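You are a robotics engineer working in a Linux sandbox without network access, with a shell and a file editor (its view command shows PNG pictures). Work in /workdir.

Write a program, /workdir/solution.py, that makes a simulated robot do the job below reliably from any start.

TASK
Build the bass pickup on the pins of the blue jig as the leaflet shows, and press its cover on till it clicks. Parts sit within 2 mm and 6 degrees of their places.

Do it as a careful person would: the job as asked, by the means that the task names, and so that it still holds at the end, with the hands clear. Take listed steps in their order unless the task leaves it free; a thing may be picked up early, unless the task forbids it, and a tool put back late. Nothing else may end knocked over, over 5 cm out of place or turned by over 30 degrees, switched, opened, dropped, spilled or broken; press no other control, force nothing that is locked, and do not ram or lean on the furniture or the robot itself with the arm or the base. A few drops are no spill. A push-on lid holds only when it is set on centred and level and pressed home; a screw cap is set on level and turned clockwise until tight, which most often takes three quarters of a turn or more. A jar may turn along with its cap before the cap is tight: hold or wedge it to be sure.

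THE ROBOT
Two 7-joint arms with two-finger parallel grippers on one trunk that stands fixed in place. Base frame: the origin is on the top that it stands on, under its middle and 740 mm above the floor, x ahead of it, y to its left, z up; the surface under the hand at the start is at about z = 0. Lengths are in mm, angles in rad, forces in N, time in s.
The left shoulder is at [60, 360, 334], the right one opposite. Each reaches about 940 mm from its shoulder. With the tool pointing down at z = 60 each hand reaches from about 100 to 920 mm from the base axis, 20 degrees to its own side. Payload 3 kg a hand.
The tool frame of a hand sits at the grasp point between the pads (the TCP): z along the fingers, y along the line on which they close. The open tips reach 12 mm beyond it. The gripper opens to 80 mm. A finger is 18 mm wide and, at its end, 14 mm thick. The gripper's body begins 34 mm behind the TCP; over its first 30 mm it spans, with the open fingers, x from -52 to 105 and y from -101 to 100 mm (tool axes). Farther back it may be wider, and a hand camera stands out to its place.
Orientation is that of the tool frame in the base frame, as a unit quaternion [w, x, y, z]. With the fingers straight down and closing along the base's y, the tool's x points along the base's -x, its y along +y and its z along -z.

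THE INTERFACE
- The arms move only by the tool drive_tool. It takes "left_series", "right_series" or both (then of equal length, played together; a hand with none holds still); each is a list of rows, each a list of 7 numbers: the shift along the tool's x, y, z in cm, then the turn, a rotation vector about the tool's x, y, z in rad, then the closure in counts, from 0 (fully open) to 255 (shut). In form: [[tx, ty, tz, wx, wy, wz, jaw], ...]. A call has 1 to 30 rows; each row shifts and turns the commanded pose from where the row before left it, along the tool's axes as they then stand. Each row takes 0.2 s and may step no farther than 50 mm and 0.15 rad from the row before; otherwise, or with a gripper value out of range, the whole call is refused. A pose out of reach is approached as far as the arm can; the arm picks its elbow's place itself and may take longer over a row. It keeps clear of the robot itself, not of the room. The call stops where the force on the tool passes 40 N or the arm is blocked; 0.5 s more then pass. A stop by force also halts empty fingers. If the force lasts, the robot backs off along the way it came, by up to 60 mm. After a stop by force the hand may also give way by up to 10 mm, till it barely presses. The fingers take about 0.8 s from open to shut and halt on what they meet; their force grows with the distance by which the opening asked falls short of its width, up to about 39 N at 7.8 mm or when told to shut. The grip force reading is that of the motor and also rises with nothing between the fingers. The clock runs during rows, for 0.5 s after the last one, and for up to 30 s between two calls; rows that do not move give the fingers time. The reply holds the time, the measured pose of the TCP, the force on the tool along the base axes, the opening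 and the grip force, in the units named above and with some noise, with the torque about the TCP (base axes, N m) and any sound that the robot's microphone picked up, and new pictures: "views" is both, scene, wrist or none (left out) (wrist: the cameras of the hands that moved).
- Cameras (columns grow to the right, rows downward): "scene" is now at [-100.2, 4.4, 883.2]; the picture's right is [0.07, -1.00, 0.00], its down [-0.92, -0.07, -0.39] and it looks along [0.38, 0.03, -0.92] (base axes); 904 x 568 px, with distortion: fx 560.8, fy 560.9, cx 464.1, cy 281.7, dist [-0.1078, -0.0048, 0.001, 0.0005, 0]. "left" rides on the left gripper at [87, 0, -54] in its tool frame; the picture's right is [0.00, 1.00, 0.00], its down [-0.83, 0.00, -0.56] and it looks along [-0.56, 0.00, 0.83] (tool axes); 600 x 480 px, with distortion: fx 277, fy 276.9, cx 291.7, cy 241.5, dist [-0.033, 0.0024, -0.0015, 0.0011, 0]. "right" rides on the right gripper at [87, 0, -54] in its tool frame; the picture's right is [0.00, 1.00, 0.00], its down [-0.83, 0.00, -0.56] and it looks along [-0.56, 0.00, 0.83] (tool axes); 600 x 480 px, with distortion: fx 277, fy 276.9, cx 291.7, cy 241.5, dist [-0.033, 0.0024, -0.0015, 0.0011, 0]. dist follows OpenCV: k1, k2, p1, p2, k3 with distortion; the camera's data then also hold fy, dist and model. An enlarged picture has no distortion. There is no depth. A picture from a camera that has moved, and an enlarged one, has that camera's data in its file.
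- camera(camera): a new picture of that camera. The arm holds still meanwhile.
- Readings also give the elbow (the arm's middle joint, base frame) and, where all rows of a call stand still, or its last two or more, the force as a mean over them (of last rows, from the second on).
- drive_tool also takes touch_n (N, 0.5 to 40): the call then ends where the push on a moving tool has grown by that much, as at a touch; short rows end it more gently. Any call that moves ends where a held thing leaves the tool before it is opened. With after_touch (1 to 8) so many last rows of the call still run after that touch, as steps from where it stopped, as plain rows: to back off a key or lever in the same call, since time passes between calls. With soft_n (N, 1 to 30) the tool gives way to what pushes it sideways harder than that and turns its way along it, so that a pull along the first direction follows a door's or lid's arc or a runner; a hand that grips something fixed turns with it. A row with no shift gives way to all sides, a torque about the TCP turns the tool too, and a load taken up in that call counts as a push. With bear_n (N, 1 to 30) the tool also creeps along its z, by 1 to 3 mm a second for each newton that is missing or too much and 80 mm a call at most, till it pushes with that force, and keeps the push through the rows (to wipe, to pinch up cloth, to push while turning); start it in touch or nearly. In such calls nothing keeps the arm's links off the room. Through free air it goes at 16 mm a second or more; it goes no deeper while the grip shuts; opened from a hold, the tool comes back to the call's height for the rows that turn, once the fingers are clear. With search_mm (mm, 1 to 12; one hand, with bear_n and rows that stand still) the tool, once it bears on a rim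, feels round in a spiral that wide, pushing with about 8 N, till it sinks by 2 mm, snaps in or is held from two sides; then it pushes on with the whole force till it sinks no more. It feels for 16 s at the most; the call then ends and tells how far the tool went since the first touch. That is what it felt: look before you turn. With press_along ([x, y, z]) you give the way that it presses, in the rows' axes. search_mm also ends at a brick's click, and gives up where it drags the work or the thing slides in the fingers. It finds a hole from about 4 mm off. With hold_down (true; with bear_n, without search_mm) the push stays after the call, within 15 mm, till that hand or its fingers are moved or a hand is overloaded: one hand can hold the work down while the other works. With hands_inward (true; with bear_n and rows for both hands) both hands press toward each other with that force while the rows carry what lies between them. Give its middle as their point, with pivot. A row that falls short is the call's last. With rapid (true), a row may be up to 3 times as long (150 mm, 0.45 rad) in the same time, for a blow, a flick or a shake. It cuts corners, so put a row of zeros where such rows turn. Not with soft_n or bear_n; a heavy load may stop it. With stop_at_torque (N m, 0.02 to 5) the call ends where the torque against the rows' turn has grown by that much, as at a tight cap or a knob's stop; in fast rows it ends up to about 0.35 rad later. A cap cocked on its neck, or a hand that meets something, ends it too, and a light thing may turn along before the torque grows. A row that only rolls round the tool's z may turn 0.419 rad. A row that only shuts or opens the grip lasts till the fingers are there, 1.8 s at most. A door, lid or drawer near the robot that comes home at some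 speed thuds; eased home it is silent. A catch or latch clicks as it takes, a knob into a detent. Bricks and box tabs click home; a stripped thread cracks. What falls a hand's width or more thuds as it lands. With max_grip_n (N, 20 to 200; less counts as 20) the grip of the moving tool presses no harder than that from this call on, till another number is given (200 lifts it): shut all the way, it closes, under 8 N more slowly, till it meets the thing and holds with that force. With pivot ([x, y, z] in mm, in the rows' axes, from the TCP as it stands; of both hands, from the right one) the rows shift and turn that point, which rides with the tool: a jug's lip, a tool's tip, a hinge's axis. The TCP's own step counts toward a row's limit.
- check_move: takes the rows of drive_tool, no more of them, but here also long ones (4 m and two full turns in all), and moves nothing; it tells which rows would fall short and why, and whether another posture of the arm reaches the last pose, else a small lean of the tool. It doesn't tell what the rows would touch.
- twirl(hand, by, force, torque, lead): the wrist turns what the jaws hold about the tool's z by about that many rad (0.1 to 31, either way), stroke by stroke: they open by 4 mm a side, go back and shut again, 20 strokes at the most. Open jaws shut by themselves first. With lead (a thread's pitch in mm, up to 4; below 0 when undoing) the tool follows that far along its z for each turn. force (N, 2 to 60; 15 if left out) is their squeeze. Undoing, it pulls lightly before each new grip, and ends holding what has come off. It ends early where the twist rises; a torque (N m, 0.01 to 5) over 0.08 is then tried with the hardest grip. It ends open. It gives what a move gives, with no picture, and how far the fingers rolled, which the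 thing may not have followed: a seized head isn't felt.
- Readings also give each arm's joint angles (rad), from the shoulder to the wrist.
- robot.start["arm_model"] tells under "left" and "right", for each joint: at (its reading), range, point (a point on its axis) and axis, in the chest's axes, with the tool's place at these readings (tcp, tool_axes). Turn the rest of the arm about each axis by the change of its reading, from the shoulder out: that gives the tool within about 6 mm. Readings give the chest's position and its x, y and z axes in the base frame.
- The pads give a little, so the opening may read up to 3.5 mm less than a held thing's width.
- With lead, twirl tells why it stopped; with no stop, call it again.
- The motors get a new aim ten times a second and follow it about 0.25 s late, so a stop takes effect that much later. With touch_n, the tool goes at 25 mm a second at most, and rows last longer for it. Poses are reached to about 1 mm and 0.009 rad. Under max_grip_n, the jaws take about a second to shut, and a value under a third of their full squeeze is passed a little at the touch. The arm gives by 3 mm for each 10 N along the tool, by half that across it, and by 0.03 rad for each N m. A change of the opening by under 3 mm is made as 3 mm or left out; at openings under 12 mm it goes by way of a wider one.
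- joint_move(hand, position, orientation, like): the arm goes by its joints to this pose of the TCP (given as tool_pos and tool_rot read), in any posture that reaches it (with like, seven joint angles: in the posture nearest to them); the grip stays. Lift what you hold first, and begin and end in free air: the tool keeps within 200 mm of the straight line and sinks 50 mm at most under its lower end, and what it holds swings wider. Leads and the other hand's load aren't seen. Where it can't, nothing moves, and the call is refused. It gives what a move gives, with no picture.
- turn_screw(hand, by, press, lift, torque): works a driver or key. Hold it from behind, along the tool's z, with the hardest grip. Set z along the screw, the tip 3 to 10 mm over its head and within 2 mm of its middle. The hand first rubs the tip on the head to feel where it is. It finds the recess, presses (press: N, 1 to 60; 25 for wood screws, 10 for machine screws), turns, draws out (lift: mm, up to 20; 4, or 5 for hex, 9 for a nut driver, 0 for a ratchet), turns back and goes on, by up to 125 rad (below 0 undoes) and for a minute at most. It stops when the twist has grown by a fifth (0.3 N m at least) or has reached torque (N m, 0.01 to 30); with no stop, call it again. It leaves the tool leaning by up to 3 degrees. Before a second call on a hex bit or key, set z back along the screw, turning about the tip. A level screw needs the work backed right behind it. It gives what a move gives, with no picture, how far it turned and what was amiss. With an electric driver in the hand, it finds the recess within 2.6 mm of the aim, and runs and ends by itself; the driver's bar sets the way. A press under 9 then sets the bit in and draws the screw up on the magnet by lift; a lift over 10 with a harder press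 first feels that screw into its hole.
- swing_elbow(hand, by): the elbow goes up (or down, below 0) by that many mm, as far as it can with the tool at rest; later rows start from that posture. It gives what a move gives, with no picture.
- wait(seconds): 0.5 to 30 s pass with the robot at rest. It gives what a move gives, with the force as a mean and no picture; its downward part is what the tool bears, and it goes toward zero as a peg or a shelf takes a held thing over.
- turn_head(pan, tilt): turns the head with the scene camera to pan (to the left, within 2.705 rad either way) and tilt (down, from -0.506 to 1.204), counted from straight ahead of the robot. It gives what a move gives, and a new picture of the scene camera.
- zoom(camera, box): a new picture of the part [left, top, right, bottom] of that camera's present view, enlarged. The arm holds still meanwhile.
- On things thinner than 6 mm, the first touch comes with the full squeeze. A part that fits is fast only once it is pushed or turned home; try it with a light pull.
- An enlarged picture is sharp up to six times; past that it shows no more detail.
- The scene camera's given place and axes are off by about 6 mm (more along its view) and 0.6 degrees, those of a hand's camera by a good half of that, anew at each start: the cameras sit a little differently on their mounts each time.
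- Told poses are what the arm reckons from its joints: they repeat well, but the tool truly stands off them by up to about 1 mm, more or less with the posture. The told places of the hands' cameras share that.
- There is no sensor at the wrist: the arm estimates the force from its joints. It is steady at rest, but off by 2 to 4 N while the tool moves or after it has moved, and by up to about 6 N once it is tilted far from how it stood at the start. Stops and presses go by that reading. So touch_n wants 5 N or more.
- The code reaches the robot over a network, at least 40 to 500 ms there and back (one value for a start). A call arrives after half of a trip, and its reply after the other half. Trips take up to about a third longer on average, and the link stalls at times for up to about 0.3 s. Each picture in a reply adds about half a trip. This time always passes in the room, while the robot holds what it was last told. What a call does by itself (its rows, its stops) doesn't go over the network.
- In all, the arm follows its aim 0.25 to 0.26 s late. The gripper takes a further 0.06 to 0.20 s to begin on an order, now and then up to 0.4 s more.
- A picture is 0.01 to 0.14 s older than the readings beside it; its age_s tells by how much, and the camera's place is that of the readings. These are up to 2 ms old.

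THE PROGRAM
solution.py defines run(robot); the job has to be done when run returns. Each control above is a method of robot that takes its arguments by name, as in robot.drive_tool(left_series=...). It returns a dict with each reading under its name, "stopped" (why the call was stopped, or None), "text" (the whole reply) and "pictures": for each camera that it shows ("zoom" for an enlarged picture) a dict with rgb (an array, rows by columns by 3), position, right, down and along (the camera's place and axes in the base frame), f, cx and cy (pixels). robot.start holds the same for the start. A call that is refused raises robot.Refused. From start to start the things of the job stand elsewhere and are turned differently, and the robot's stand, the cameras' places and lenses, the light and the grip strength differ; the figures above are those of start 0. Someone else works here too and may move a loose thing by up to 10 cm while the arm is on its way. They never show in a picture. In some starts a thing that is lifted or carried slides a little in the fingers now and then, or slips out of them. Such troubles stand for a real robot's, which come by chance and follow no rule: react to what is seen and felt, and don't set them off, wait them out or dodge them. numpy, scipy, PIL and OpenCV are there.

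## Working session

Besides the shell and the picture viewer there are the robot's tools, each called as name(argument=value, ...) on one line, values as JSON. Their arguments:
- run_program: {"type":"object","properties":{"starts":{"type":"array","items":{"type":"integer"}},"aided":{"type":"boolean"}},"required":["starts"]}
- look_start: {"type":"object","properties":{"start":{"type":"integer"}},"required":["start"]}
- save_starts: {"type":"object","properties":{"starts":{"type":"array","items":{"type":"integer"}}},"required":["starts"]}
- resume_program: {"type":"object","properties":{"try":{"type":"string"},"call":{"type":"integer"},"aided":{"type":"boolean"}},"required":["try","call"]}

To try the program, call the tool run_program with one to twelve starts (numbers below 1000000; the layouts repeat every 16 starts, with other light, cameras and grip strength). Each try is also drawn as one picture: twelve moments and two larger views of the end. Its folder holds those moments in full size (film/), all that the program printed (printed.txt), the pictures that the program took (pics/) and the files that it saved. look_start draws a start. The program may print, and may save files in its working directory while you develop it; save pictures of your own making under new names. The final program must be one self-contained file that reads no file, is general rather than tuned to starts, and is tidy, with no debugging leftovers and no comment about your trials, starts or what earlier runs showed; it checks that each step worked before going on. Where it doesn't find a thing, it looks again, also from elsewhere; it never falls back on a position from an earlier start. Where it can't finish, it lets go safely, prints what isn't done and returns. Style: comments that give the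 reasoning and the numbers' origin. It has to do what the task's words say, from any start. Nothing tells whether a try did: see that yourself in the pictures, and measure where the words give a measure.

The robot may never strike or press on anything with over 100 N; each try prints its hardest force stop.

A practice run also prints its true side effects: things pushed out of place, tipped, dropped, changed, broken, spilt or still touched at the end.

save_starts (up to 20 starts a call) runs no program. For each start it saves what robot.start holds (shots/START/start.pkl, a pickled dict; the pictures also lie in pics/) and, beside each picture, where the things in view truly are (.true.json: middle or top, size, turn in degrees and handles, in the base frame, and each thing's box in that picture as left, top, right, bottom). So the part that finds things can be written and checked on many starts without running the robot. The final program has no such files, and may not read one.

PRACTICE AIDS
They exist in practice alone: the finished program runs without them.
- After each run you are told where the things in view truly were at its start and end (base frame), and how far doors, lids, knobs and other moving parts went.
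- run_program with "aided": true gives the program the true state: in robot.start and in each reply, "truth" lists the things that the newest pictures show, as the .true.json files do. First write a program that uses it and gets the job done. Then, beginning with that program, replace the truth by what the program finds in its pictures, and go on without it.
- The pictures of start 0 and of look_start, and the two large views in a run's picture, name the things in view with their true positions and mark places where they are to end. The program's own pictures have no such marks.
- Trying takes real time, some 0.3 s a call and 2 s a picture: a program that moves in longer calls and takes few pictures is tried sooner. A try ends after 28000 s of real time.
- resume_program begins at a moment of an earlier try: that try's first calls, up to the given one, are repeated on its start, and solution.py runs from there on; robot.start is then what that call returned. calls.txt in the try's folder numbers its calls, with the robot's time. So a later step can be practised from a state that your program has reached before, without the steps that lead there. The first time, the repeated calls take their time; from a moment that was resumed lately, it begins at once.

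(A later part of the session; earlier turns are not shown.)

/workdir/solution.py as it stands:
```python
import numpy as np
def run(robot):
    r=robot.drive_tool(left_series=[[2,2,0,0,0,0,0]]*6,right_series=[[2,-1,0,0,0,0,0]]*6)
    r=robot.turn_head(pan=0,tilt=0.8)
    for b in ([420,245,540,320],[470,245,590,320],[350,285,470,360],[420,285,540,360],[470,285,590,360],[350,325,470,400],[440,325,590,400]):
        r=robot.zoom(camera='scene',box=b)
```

View /workdir/pics/m0.png

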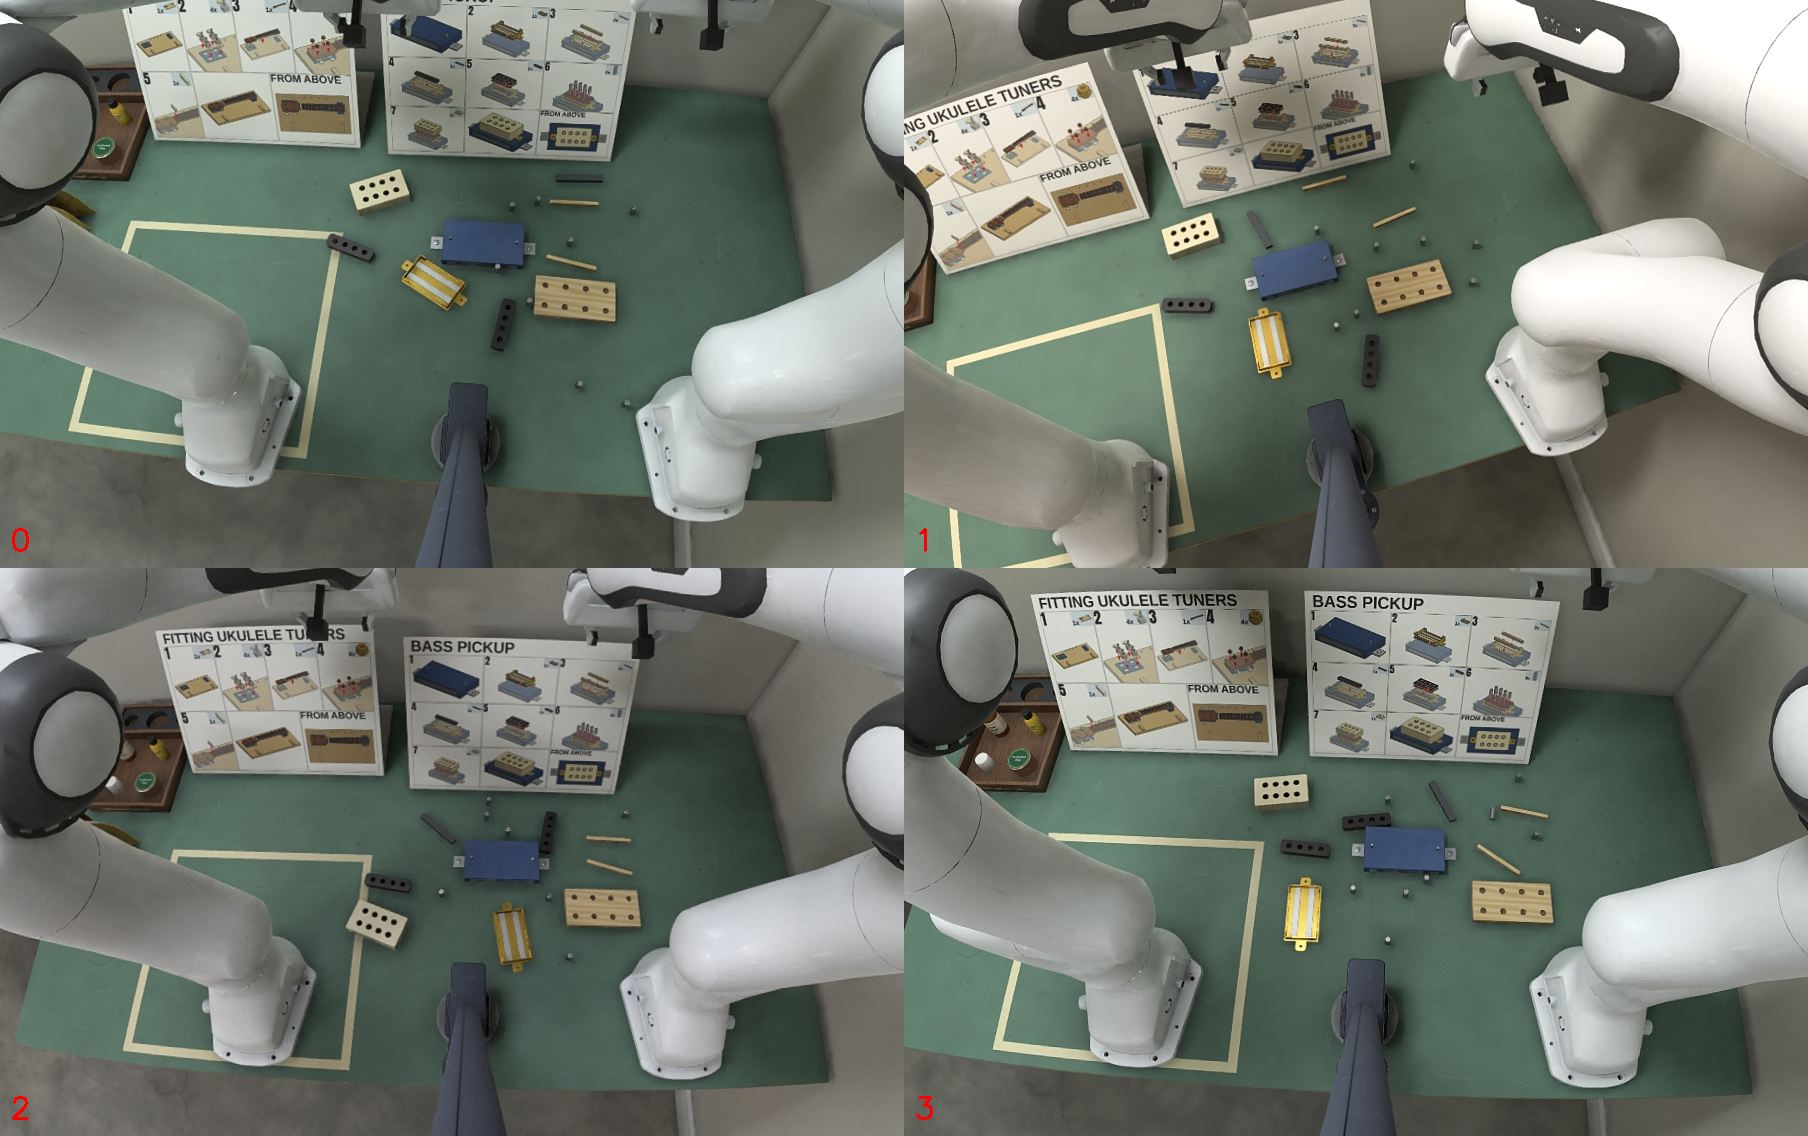

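View /workdir/pics/m1.png

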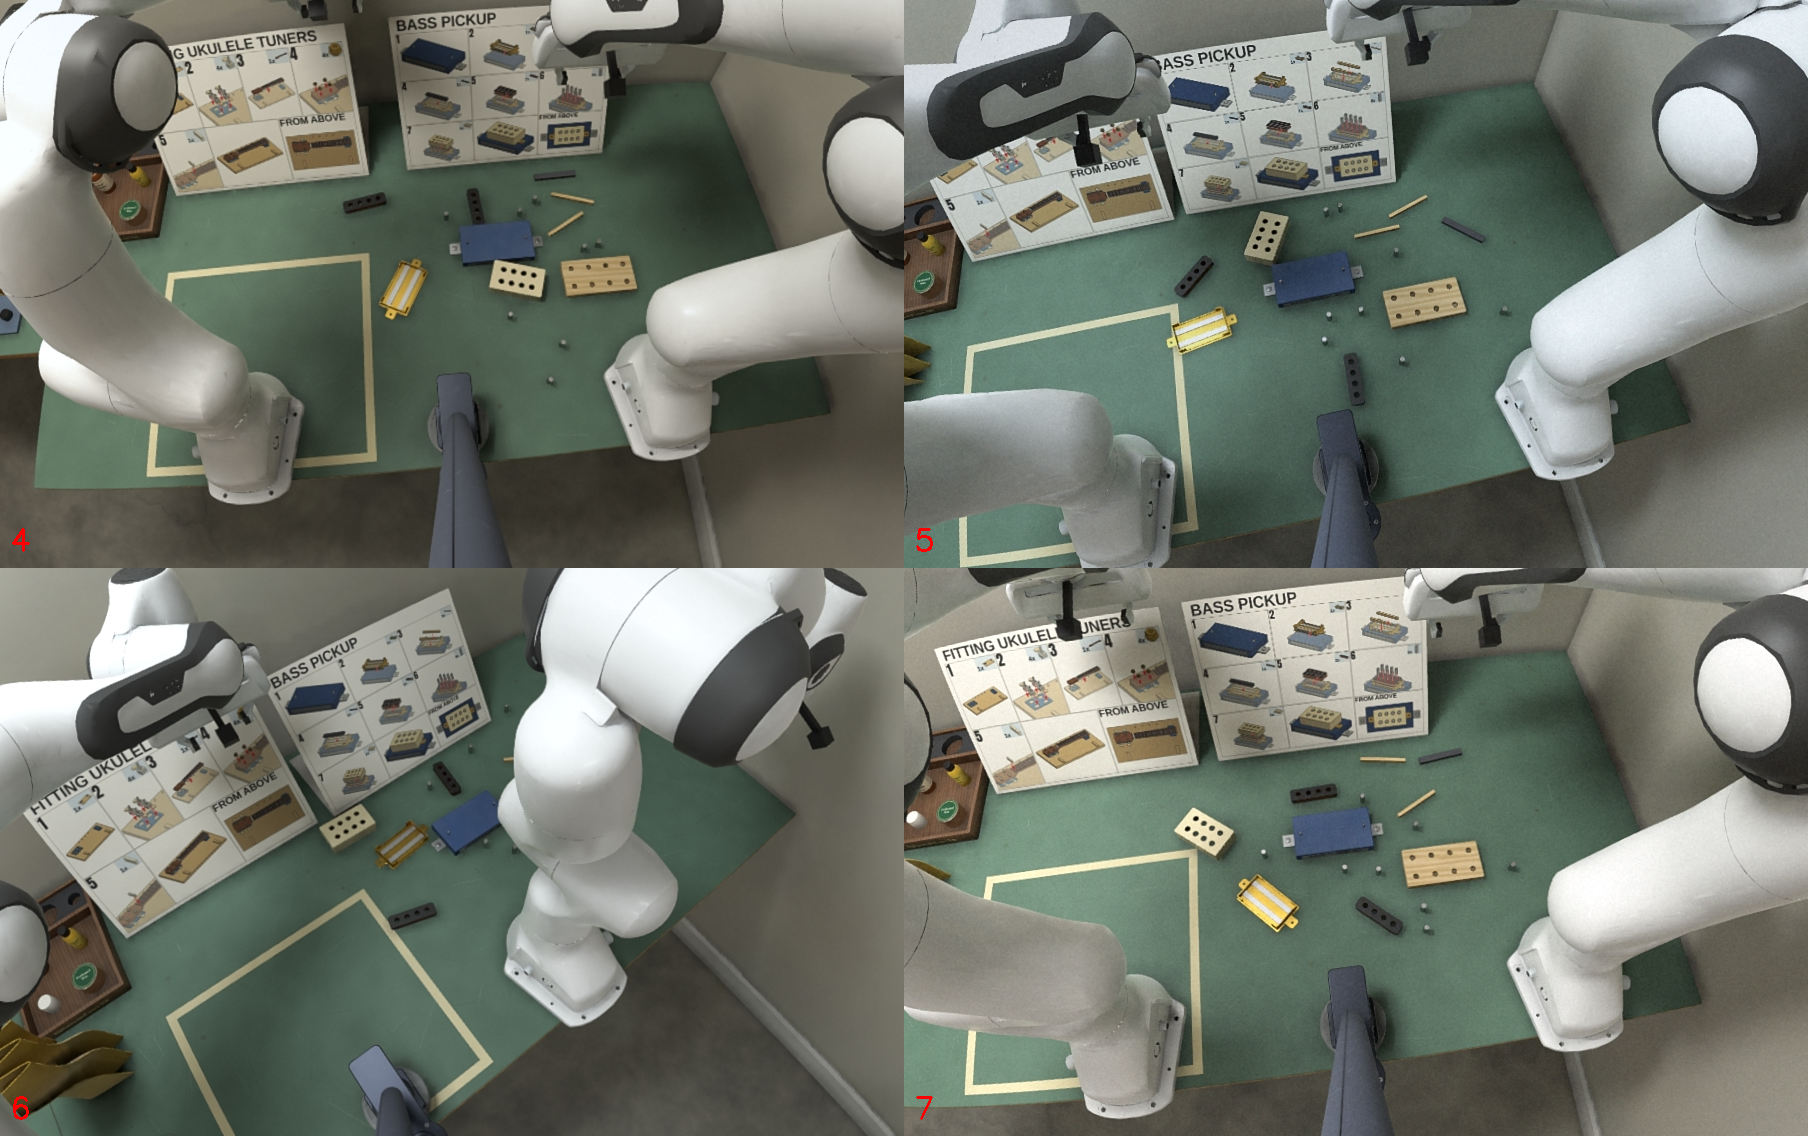

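View /workdir/pics/m2.png

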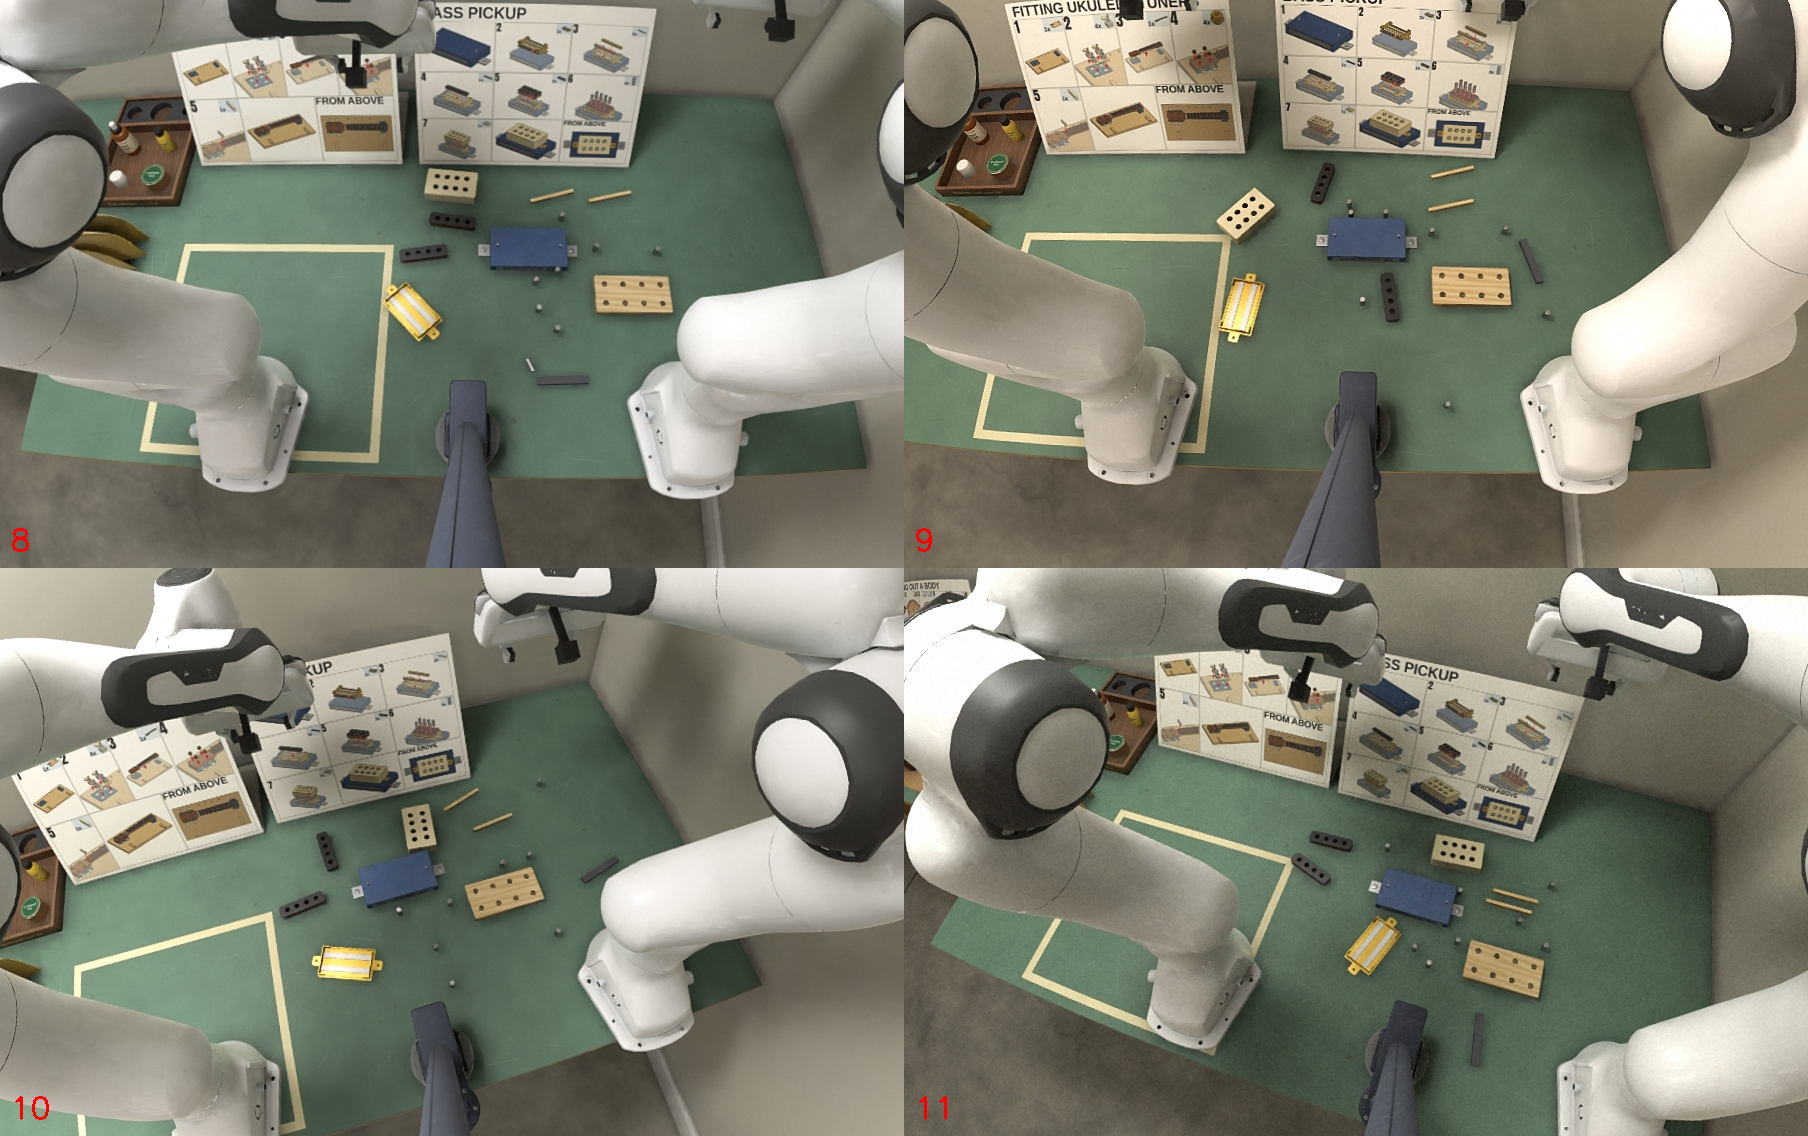

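View /workdir/pics/m3.png

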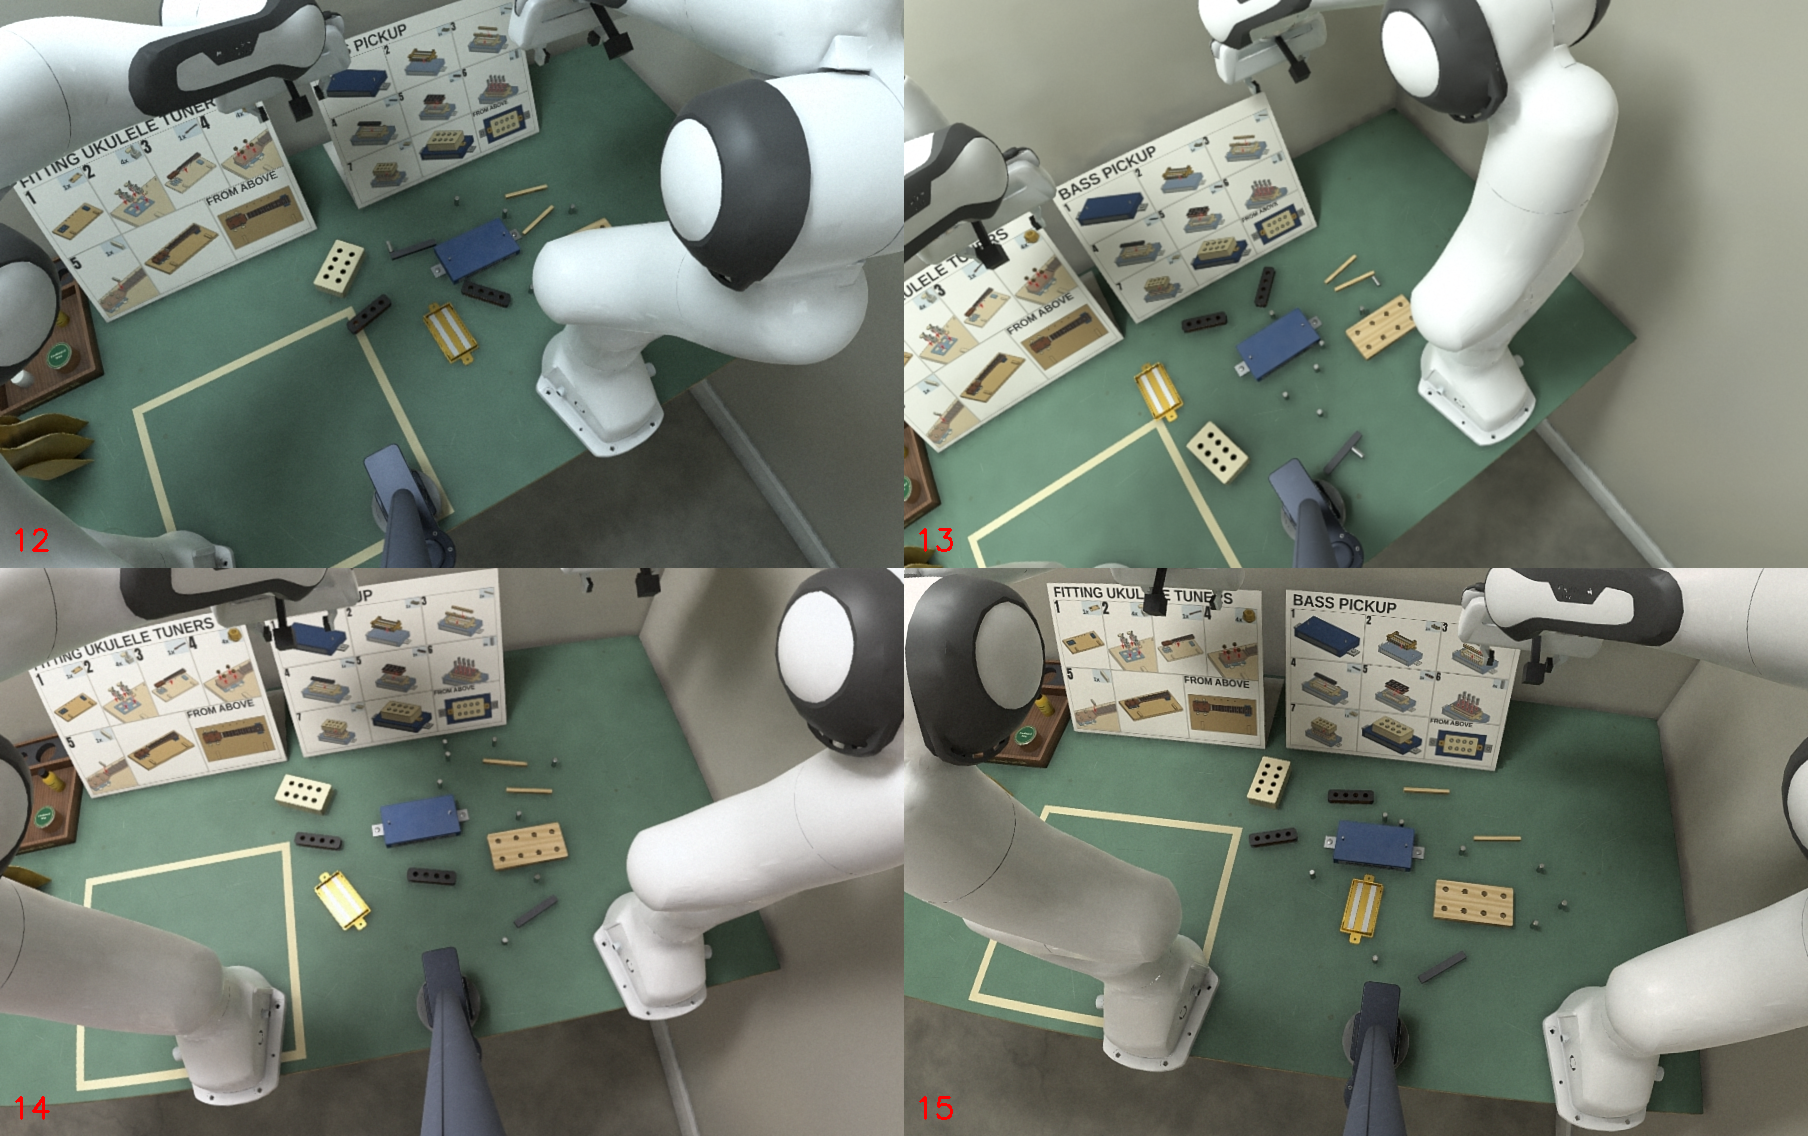

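```bash
cd /workdir; python3 - <<'EOF'
import json,pickle,glob
for s in range(16):
    d=pickle.load(open(f'shots/{s}/start.pkl','rb'))
    seen={}
    for f in glob.glob(f'shots/{s}/pics/*.true.json'):
        for t in json.load(open(f))['things']:
            seen[(t['name'],tuple(t['centre']))]=t
    print(s,'L',d['left_tool_pos'],'R',d['right_tool_pos'],d['head pan, tilt'],d['scene' ] if 'scene' in d else '', d['pictures']['scene']['position'], d['arm_model']['left']['point'][0], d['arm_model']['right']['point'][0],d['chest position'])
    out=[]
    for k,t in sorted(seen.items()):
        n=t['name'].split()[-1] if 'pole piece' not in t['name'] else 'P'
        out.append(f"{n}{[int(v) for v in t['centre']]}"+(f"@{int(t['yaw'])}" if n!='P' else '')+(f" TILT{t['tilt']}" if t['tilt'] else ''))
    print('   ',' '.join(out).replace(', ',','))
EOF
```

```text
0 L [532.7, 172.5, 305.2] R [596.4, -295.1, 281.0] [0.075, 1.175]  [-100.2    4.4  883.2] [60.0, 360.0, 0.0] [60.0, -360.0, 0.0] [-0.0, -0.1, 334.0]
    leaflet[623,-24,133]@-88 baseplate[264,72,7]@60 magnet[493,-178,4]@-86 cover[430,185,12]@-66 spacer[318,-162,4]@-101 spacer[438,-168,4]@-89 P[78,-246,12] P[103,-172,12] P[236,-90,12] P[294,-34,12] P[354,-158,12] P[416,-55,12] P[427,-274,12] P[432,-101,12] coil[197,-49,7]@169 coil[317,224,7]@-108
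1 L [555.4, 67.4, 308.1] R [381.6, -363.6, 328.8] [-0.286, 1.134]  [-99.4 -17.9 885.8] [60.0, 360.0, 0.0] [60.0, -360.0, 0.0] [0.0, 0.1, 334.1]
    leaflet[633,-38,133]@-89 baseplate[223,66,7]@-1 magnet[445,38,4]@-166 cover[462,162,12]@-84 spacer[397,-213,4]@-80 spacer[510,-105,4]@-88 P[214,-51,12] P[227,-302,12] P[227,-90,12] P[297,-336,12] P[330,-245,12] P[342,-160,12] P[407,-65,12] P[500,-282,12] coil[143,-90,7]@159 coil[328,192,7]@-107
2 L [549.1, 222.9, 339.3] R [535.9, -227.6, 333.2] [0.031, 1.124]  [-96.2   2.  886.3] [60.0, 360.0, 0.0] [60.0, -360.0, 0.0] [-0.1, 0.1, 334.1]
    leaflet[547,-80,133]@-90 baseplate[147,-77,7]@10 magnet[360,67,4]@49 cover[158,166,12]@-110 spacer[285,-265,4]@-107 spacer[346,-268,4]@-92 P[109,-176,12] P[219,-144,12] P[221,53,12] P[353,-69,12] P[384,-27,12] P[400,-305,12] P[420,-31,12] leaflet[577,398,133]@-90 coil[240,155,7]@82 coil[357,-149,7]@-11
3 L [609.0, 291.1, 345.3] R [560.1, -269.2, 351.4] [0.04, 1.162]  [-99.1   2.5 883.9] [60.0, 360.0, 0.0] [60.0, -360.0, 0.0] [-0.1, -0.0, 334.0]
    baseplate[170,111,7]@-179 magnet[395,-127,4]@-154 cover[394,170,12]@98 spacer[282,-224,4]@-125 spacer[379,-278,4]@-100 P[126,-32,12] P[209,-61,12] P[212,29,12] P[236,-95,12] P[330,-293,12] P[373,-219,5] TILT90 P[388,-25,12] P[449,-270,12] leaflet[577,398,133]@-90 coil[286,117,7]@-94 coil[345,11,7]@-81
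4 L [677.7, 154.2, 302.5] R [492.3, -265.9, 280.1] [-0.112, 1.168]  [-99.7  -6.7 883.6] [60.0, 360.0, 0.0] [60.0, -360.0, 0.0] [0.2, -0.0, 334.0]
    leaflet[633,-153,133]@-89 baseplate[268,78,7]@151 magnet[490,-251,4]@-88 cover[257,-136,12]@-108 spacer[372,-252,4]@-61 spacer[430,-277,4]@-109 block[252,-293,7]@-90 P[127,-199,12] P[312,-275,12] P[319,-305,12] P[403,-162,12] P[409,-15,12] P[429,-197,12] leaflet[627,348,133]@-90 coil[425,-76,7]@4 coil[461,147,7]@-80
5 L [472.7, 233.4, 317.8] R [525.4, -195.6, 337.6] [-0.218, 1.114]  [-96.7 -14.1 887. ] [60.0, 360.0, 0.0] [60.0, -360.0, 0.0] [0.0, -0.1, 334.0]
    leaflet[625,0,133]@-92 baseplate[286,204,7]@-80 magnet[385,-306,4]@-134 cover[442,62,12]@154 spacer[415,-144,4]@-88 spacer[457,-216,4]@-70 P[155,-127,12] P[205,-325,12] P[217,-7,12] P[258,-79,12] P[260,-22,12] P[359,-167,12] P[474,-57,12] P[479,-85,12] coil[143,-42,7]@177 coil[395,207,7]@134
6 L [583.7, -83.0, 285.4] R [69.0, -779.5, 276.2] [-0.654, 1.038]  [-104.4  -42.8  892.1] [60.0, 360.0, 0.0] [60.0, -360.0, 0.0] [0.1, 0.0, 334.0]
    baseplate[384,-269,7]@97 magnet[159,-475,4]@180 cover[476,-203,12]@-91 spacer[338,-562,4]@-81 spacer[405,-602,4]@-120 P[149,-413,12] P[216,-697,12] P[217,-733,12] P[239,-434,12] P[282,-398,12] P[462,-392,12] P[491,-522,12] P[539,-664,12] leaflet[627,48,133]@-90 coil[246,-198,7]@74 coil[460,-435,7]@-6
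7 L [595.7, 310.1, 325.7] R [527.4, -252.7, 288.8] [-0.141, 1.141]  [-97.9  -8.8 885.3] [60.0, 360.0, 0.0] [60.0, -360.0, 0.0] [0.0, -0.0, 333.9]
    baseplate[226,120,7]@-137 magnet[481,-236,4]@98 cover[371,223,12]@51 spacer[382,-170,4]@-61 spacer[488,-123,4]@-100 P[138,-141,12] P[176,-143,12] P[229,-314,12] P[254,-78,12] P[265,-20,12] P[315,118,12] P[332,-158,12] P[403,-71,12] leaflet[627,448,133]@-90 coil[175,-67,7]@-133 coil[430,19,7]@92
8 L [507.1, 153.1, 292.6] R [555.6, -405.6, 352.2] [0.014, 1.169]  [-9.960e+01  8.000e-01  8.835e+02] [60.0, 360.0, 0.0] [60.0, -360.0, 0.0] [0.1, 0.1, 334.0]
    baseplate[218,100,7]@-136 magnet[98,-159,4]@92 cover[474,37,12]@-96 spacer[458,-158,4]@-73 spacer[459,-272,4]@-75 P[123,-105,5] TILT90 P[185,-152,12] P[222,-121,12] P[275,-118,12] P[294,-157,12] P[339,-346,12] P[343,-232,12] P[408,-173,12] leaflet[627,348,133]@-90 coil[329,85,7]@-81 coil[398,33,7]@-98
9 L [583.6, 316.4, 320.6] R [643.2, -210.7, 274.4] [0.023, 1.189]  [-101.     1.3  882.4] [60.0, 360.0, 0.0] [60.0, -360.0, 0.0] [-0.3, -0.1, 334.0]
    leaflet[633,-50,133]@-92 baseplate[208,207,7]@-9 magnet[307,-307,4]@-164 cover[384,216,12]@139 spacer[419,-166,4]@-75 spacer[494,-172,4]@-73 P[44,-142,12] P[202,-320,12] P[218,-3,12] P[357,-126,12] P[365,-262,12] P[389,22,12] P[392,-42,12] P[412,27,12] coil[230,-50,7]@-172 coil[461,79,7]@-15
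10 L [541.1, 143.9, 276.4] R [494.8, -312.1, 351.9] [-0.3, 1.075]  [-95.5 -20.  889.5] [60.0, 360.0, 0.0] [60.0, -360.0, 0.0] [-0.0, -0.1, 334.0]
    leaflet[633,-6,133]@-92 baseplate[209,121,7]@69 magnet[245,-390,4]@-74 cover[435,-74,12]@-6 spacer[409,-223,4]@-83 spacer[481,-177,4]@-71 block[252,-192,7]@-90 P[149,-258,12] P[187,-40,12] P[273,6,12] P[310,-208,12] P[311,-264,12] P[470,-348,12] leaflet[627,448,133]@-90 coil[342,181,7]@-83 coil[443,115,7]@6
11 L [488.0, 277.3, 297.4] R [572.6, -126.3, 349.6] [0.3, 1.068]  [-95.   20.2 890. ] [60.0, 360.0, 0.0] [60.0, -360.0, 0.0] [0.1, -0.0, 333.9]
    leaflet[575,56,133]@-89 baseplate[177,94,7]@-20 magnet[71,-124,4]@-174 cover[403,-12,12]@94 spacer[325,-130,4]@-90 spacer[351,-139,4]@-90 P[170,-12,12] P[192,20,12] P[227,-51,12] P[264,-207,12] P[298,-153,12] P[324,-34,12] P[374,125,12] P[391,-202,12] coil[287,255,7]@-109 coil[358,238,7]@-88
12 L [551.2, -97.4, 297.9] R [408.4, -489.3, 351.2] [-0.497, 1.086]  [-101.2  -31.9  888.8] [60.0, 360.0, 0.0] [60.0, -360.0, 0.0] [-0.0, 0.1, 334.1]
    leaflet[633,-360,133]@-89 baseplate[221,-189,7]@3 magnet[402,-206,4]@84 cover[423,-69,12]@132 spacer[347,-447,4]@-72 spacer[416,-462,4]@-101 block[252,-492,7]@-90 P[223,-353,12] P[334,-515,12] P[386,-394,12] P[426,-169,5] TILT90 P[455,-326,12] leaflet[627,148,133]@-90 coil[255,-278,7]@43 coil[318,-79,7]@-75
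13 L [514.0, 161.2, 336.7] R [608.0, -343.9, 302.1] [-0.627, 1.059]  [-104.3  -40.3  890.6] [60.0, 360.0, 0.0] [60.0, -360.0, 0.0] [0.0, 0.0, 333.9]
    baseplate[342,125,7]@0 magnet[55,-94,4]@-76 cover[176,82,12]@-165 spacer[320,-304,4]@-98 spacer[359,-296,4]@-79 P[40,-114,5] TILT90 P[133,-99,12] P[194,-66,12] P[206,-139,12] P[239,-173,12] P[254,-275,12] P[294,-339,5] TILT90 P[348,-129,12] leaflet[577,348,133]@-90 coil[415,-149,7]@-44 coil[416,-12,7]@-112
14 L [528.2, 124.4, 332.3] R [541.5, -374.0, 327.2] [-0.197, 1.162]  [-100.1  -12.   884. ] [60.0, 360.0, 0.0] [60.0, -360.0, 0.0] [-0.1, -0.1, 334.0]
    leaflet[627,-7,133]@-90 baseplate[215,154,7]@29 magnet[130,-179,4]@-67 cover[438,205,12]@-116 spacer[367,-225,4]@-103 spacer[438,-194,4]@-107 P[86,-112,12] P[186,-193,12] P[314,-190,12] P[410,-57,12] P[416,-288,12] P[469,-83,12] P[486,-182,12] P[499,-83,12] coil[228,-10,7]@74 coil[337,187,7]@-109
15 L [579.9, 377.3, 320.7] R [532.7, -148.9, 303.0] [0.122, 1.119]  [-96.2   7.8 886.6] [60.0, 360.0, 0.0] [60.0, -360.0, 0.0] [-0.1, -0.1, 334.0]
    baseplate[221,49,7]@-5 magnet[134,-96,4]@127 cover[448,259,12]@-7 spacer[387,-182,4]@-83 spacer[473,-43,4]@-86 P[131,16,12] P[224,-248,12] P[267,-298,12] P[268,144,12] P[333,-260,12] P[350,-116,12] P[389,-2,12] P[399,30,12] leaflet[627,498,133]@-90 coil[334,229,7]@-73 coil[439,100,7]@-84
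```

```bash
cd /workdir; ls runs/003_start0/pics; python3 - <<'EOF'
import cv2, numpy as np
ims=[cv2.imread(f'runs/003_start0/pics/00{i}_zoom.png') for i in range(3,10)]
print([i.shape for i in ims])
h=min(i.shape[0] for i in ims)
ims=[cv2.resize(i,(904,568)) for i in ims]
cv2.imwrite('pics/l0.png',np.vstack([np.hstack([ims[1],ims[2]]),np.hstack([ims[4],ims[6]])]))
EOF
```

```text
000_left.json
000_left.png
000_right.json
000_right.png
000_scene.json
000_scene.png
002_scene.json
002_scene.png
003_zoom.json
003_zoom.png
004_zoom.json
004_zoom.png
005_zoom.json
005_zoom.png
006_zoom.json
006_zoom.png
007_zoom.json
007_zoom.png
008_zoom.json
008_zoom.png
009_zoom.json
009_zoom.png
[(571, 904, 3), (571, 904, 3), (571, 904, 3), (571, 904, 3), (571, 904, 3), (571, 904, 3), (571, 904, 3)]
```

View /workdir/pics/l0.png

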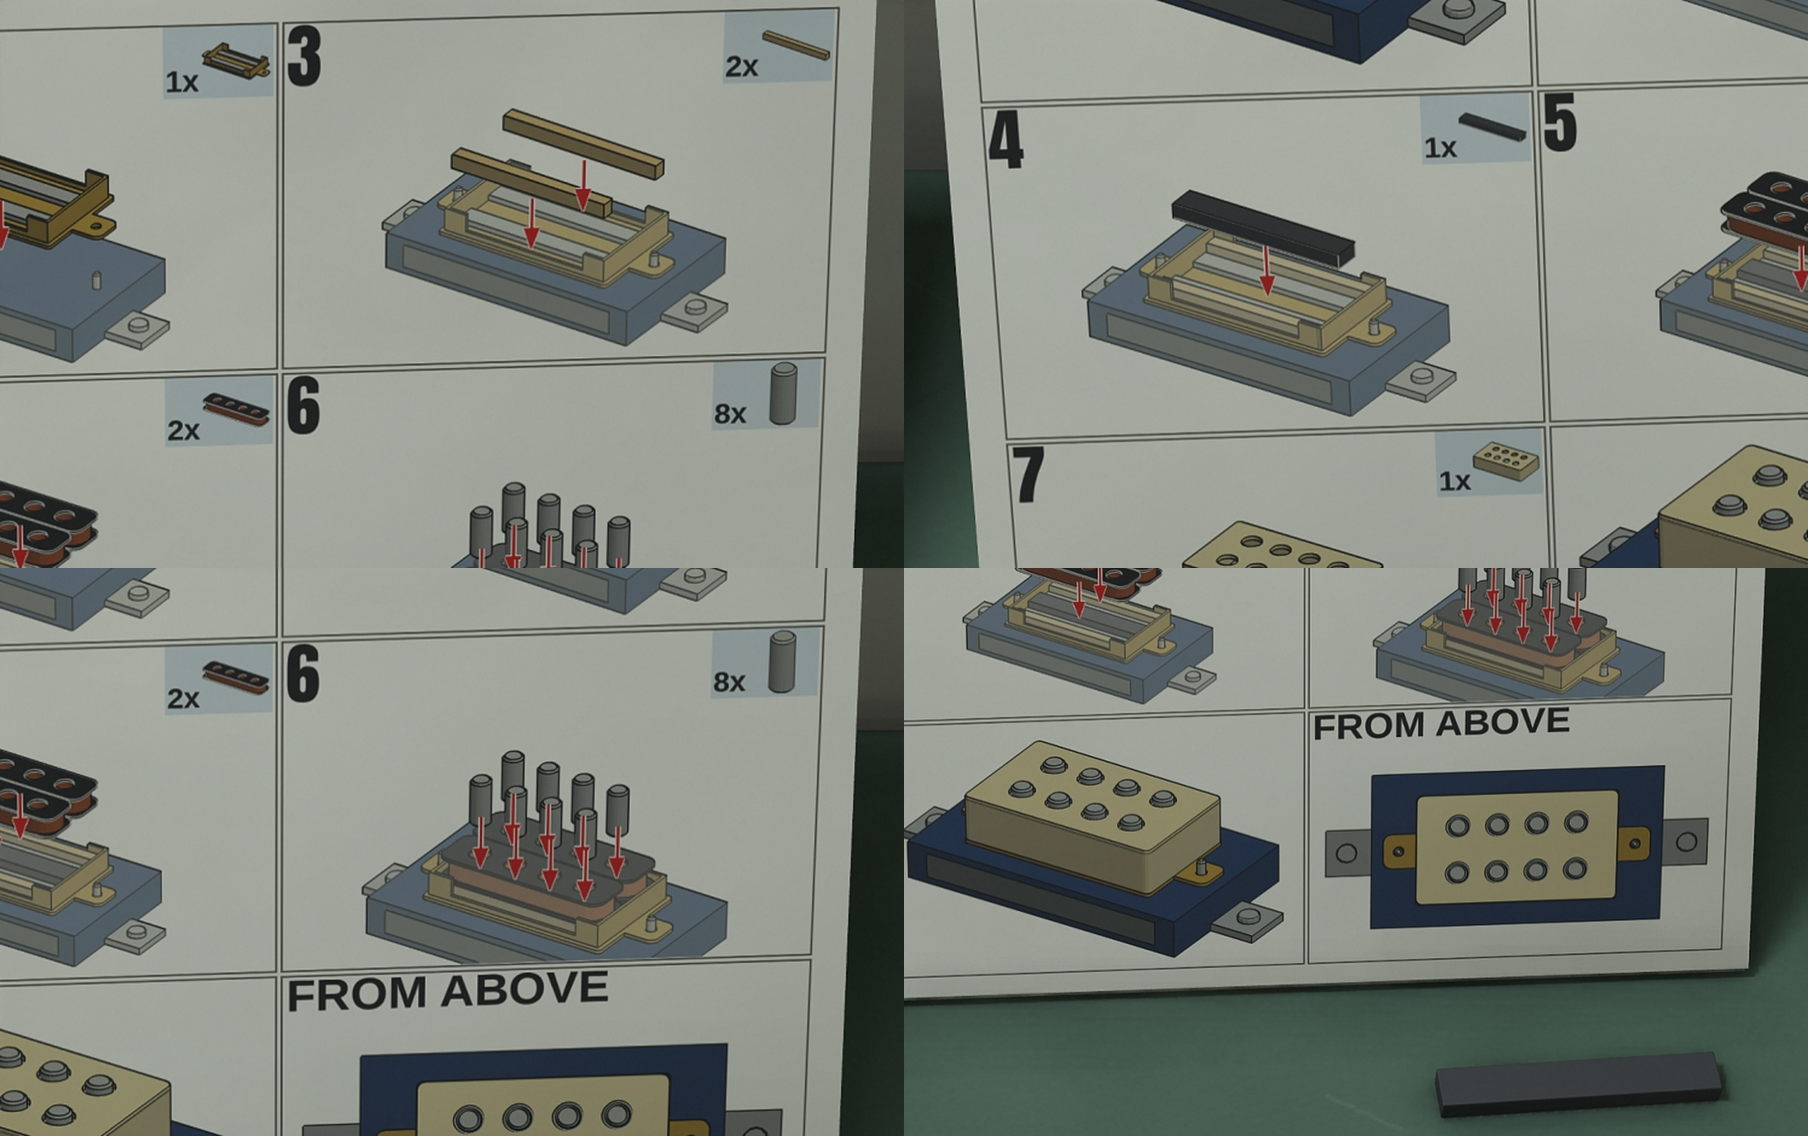

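```bash
mkdir -p /workdir/dev; cd /workdir; cat > dev/probe_lib.py <<'EOF'
import numpy as np, pickle, time
from scipy.spatial.transform import Rotation as Rot
np.set_printoptions(precision=2,suppress=True,linewidth=200)
def q2R(q): return Rot.from_quat([q[1],q[2],q[3],q[0]]).as_matrix()
def R2q(R):
    q=Rot.from_matrix(R).as_quat(); return [float(q[3]),float(q[0]),float(q[1]),float(q[2])]
def Rz(a): return Rot.from_rotvec([0,0,a]).as_matrix()
def Ry(a): return Rot.from_rotvec([0,a,0]).as_matrix()
def Rx(a): return Rot.from_rotvec([a,0,0]).as_matrix()
DOWN=np.diag([-1.,1,-1])
def down(yaw,tilt=0): return Rz(np.radians(yaw))@DOWN@Ry(np.radians(tilt))
class P:
    def __init__(s,robot):
        s.r=robot; s.last=robot.start; s.jaw={'left':0,'right':0}; s.log=[]
        s.cmd={h:s.pose(h) for h in s.jaw}
    def pose(s,h): return q2R(s.last[h+'_tool_rot']),np.array(s.last[h+'_tool_pos'],float)
    def rows(s,h,R,p,step=40,turn=0.13,n=None,frm=None):
        R0,p0=frm or s.cmd[h]
        w=Rot.from_matrix(R0.T@R).as_rotvec()
        n=n or max(1,int(np.ceil(max(np.linalg.norm(p-p0)/step,np.linalg.norm(w)/turn))))
        out=[]
        for i in range(n):
            Ri=R0@Rot.from_rotvec(w*i/n).as_matrix()
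            out.append([float(v) for v in (*(Ri.T@(p-p0)/n/10),*(w/n))]+[s.jaw[h]])
        return out
    def go(s,h,R,p,still=0,step=40,quiet=False,**kw):
        p=np.array(p,float)
        rows=s.rows(h,R,p,step)+[[0,0,0,0,0,0,s.jaw[h]]]*still
        for i in range(0,len(rows),30):
            s.last=s.r.drive_tool(**{h+'_series':rows[i:i+30]},**kw)
            if s.last['stopped']: break
        Rm,pm=s.pose(h)
        s.cmd[h]=(R,p) if not s.last['stopped'] else (Rm,pm)
        if not quiet: print(h,'go',p,'err',pm-p,np.degrees(Rot.from_matrix(Rm@R.T).as_rotvec()),'F',s.last[h+'_force'],'w',s.last[h+'_gripper_width'],s.last[h+'_finger_force'],s.last['stopped'])
        return s.last
    def grip(s,h,c,n=1,**kw):
        s.jaw[h]=c
        s.last=s.r.drive_tool(**{h+'_series':[[0,0,0,0,0,0,c]]*n},**kw)
        print(h,'grip',c,s.last[h+'_gripper_width'],s.last[h+'_finger_force'],s.last[h+'_force'],s.last['stopped'])
        return s.last
    def shot(s,cam,box=None,tag=''):
        r=s.r.zoom(camera=cam,box=[float(b) for b in box]) if box is not None else s.r.camera(camera=cam)
        pic=r['pictures']['zoom' if box is not None else cam]
        s.log.append(dict(cam=cam,tag=tag,pic=pic,state={k:v for k,v in s.last.items() if k not in('pictures',)},rep={k:v for k,v in r.items() if k!='pictures'}))
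        return pic
    def boxat(s,h,pts,pad=8):
        R,p=s.pose(h)
        c=p+R@np.array([87,0,-54.]); C=R@np.array([[0,1,0],[-.827,0,-.562],[-.562,0,.827]]).T
        q=(np.array(pts,float)-c)@C; uv=q[:,:2]/q[:,2:]*277+[295,240]
        lo,hi=uv.min(0)-pad,uv.max(0)+pad
        return [max(lo[0],0),max(lo[1],0),min(hi[0],600),min(hi[1],480)]
    def save(s): pickle.dump(s.log,open('log.pkl','wb'))
EOF
cat > dev/t1.py <<'EOF'
def run(robot):
    s=P(robot); h='left'
    s.go('right',down(0),[450,-400,280])
    s.go(h,down(0),[350,100,200])
    for i in range(3): s.go(h,down(0),[350,100,200])
    s.go(h,down(0),[350,100,200],still=5)
    for d in (0.3,0.6,0.9,1.2,0.9,0.6,0.3,0): s.go(h,down(0),[350+d,100+d,200+d],still=2)
    print(s.last['text'])
    s.shot(h,tag='open')
    s.shot(h,[120,300,220,400],'fl'); s.shot(h,[380,300,480,400],'fr')
    for c in (64,128,192,220,235,255): s.grip(h,c)
    s.shot(h,[230,300,370,420],'closed')
    s.grip(h,0)
    c=np.array([264,72,5.])
    def corners(c,yaw,L,W,H):
        return [np.array([c[0],c[1],0])+Rz(np.radians(yaw))@[a*L/2,b*W/2,z] for a in(-1,1) for b in(-1,1) for z in(0,H)]
    for yaw,back,z in ((-30,0,80),(-30,-70,110),(60,0,90),(15,10,60)):
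        R=down(yaw); s.go(h,R,[*(c[:2]+R[:2,0]*back),z],still=2)
        pic=s.shot(h,s.boxat(h,corners(c,60,129,57,14)),'base')
        print({k:v for k,v in pic.items() if k!='rgb'},pic['rgb'].shape)
    s.save()
EOF
cat dev/probe_lib.py dev/t1.py > solution.py
```

```text
(no output)
```

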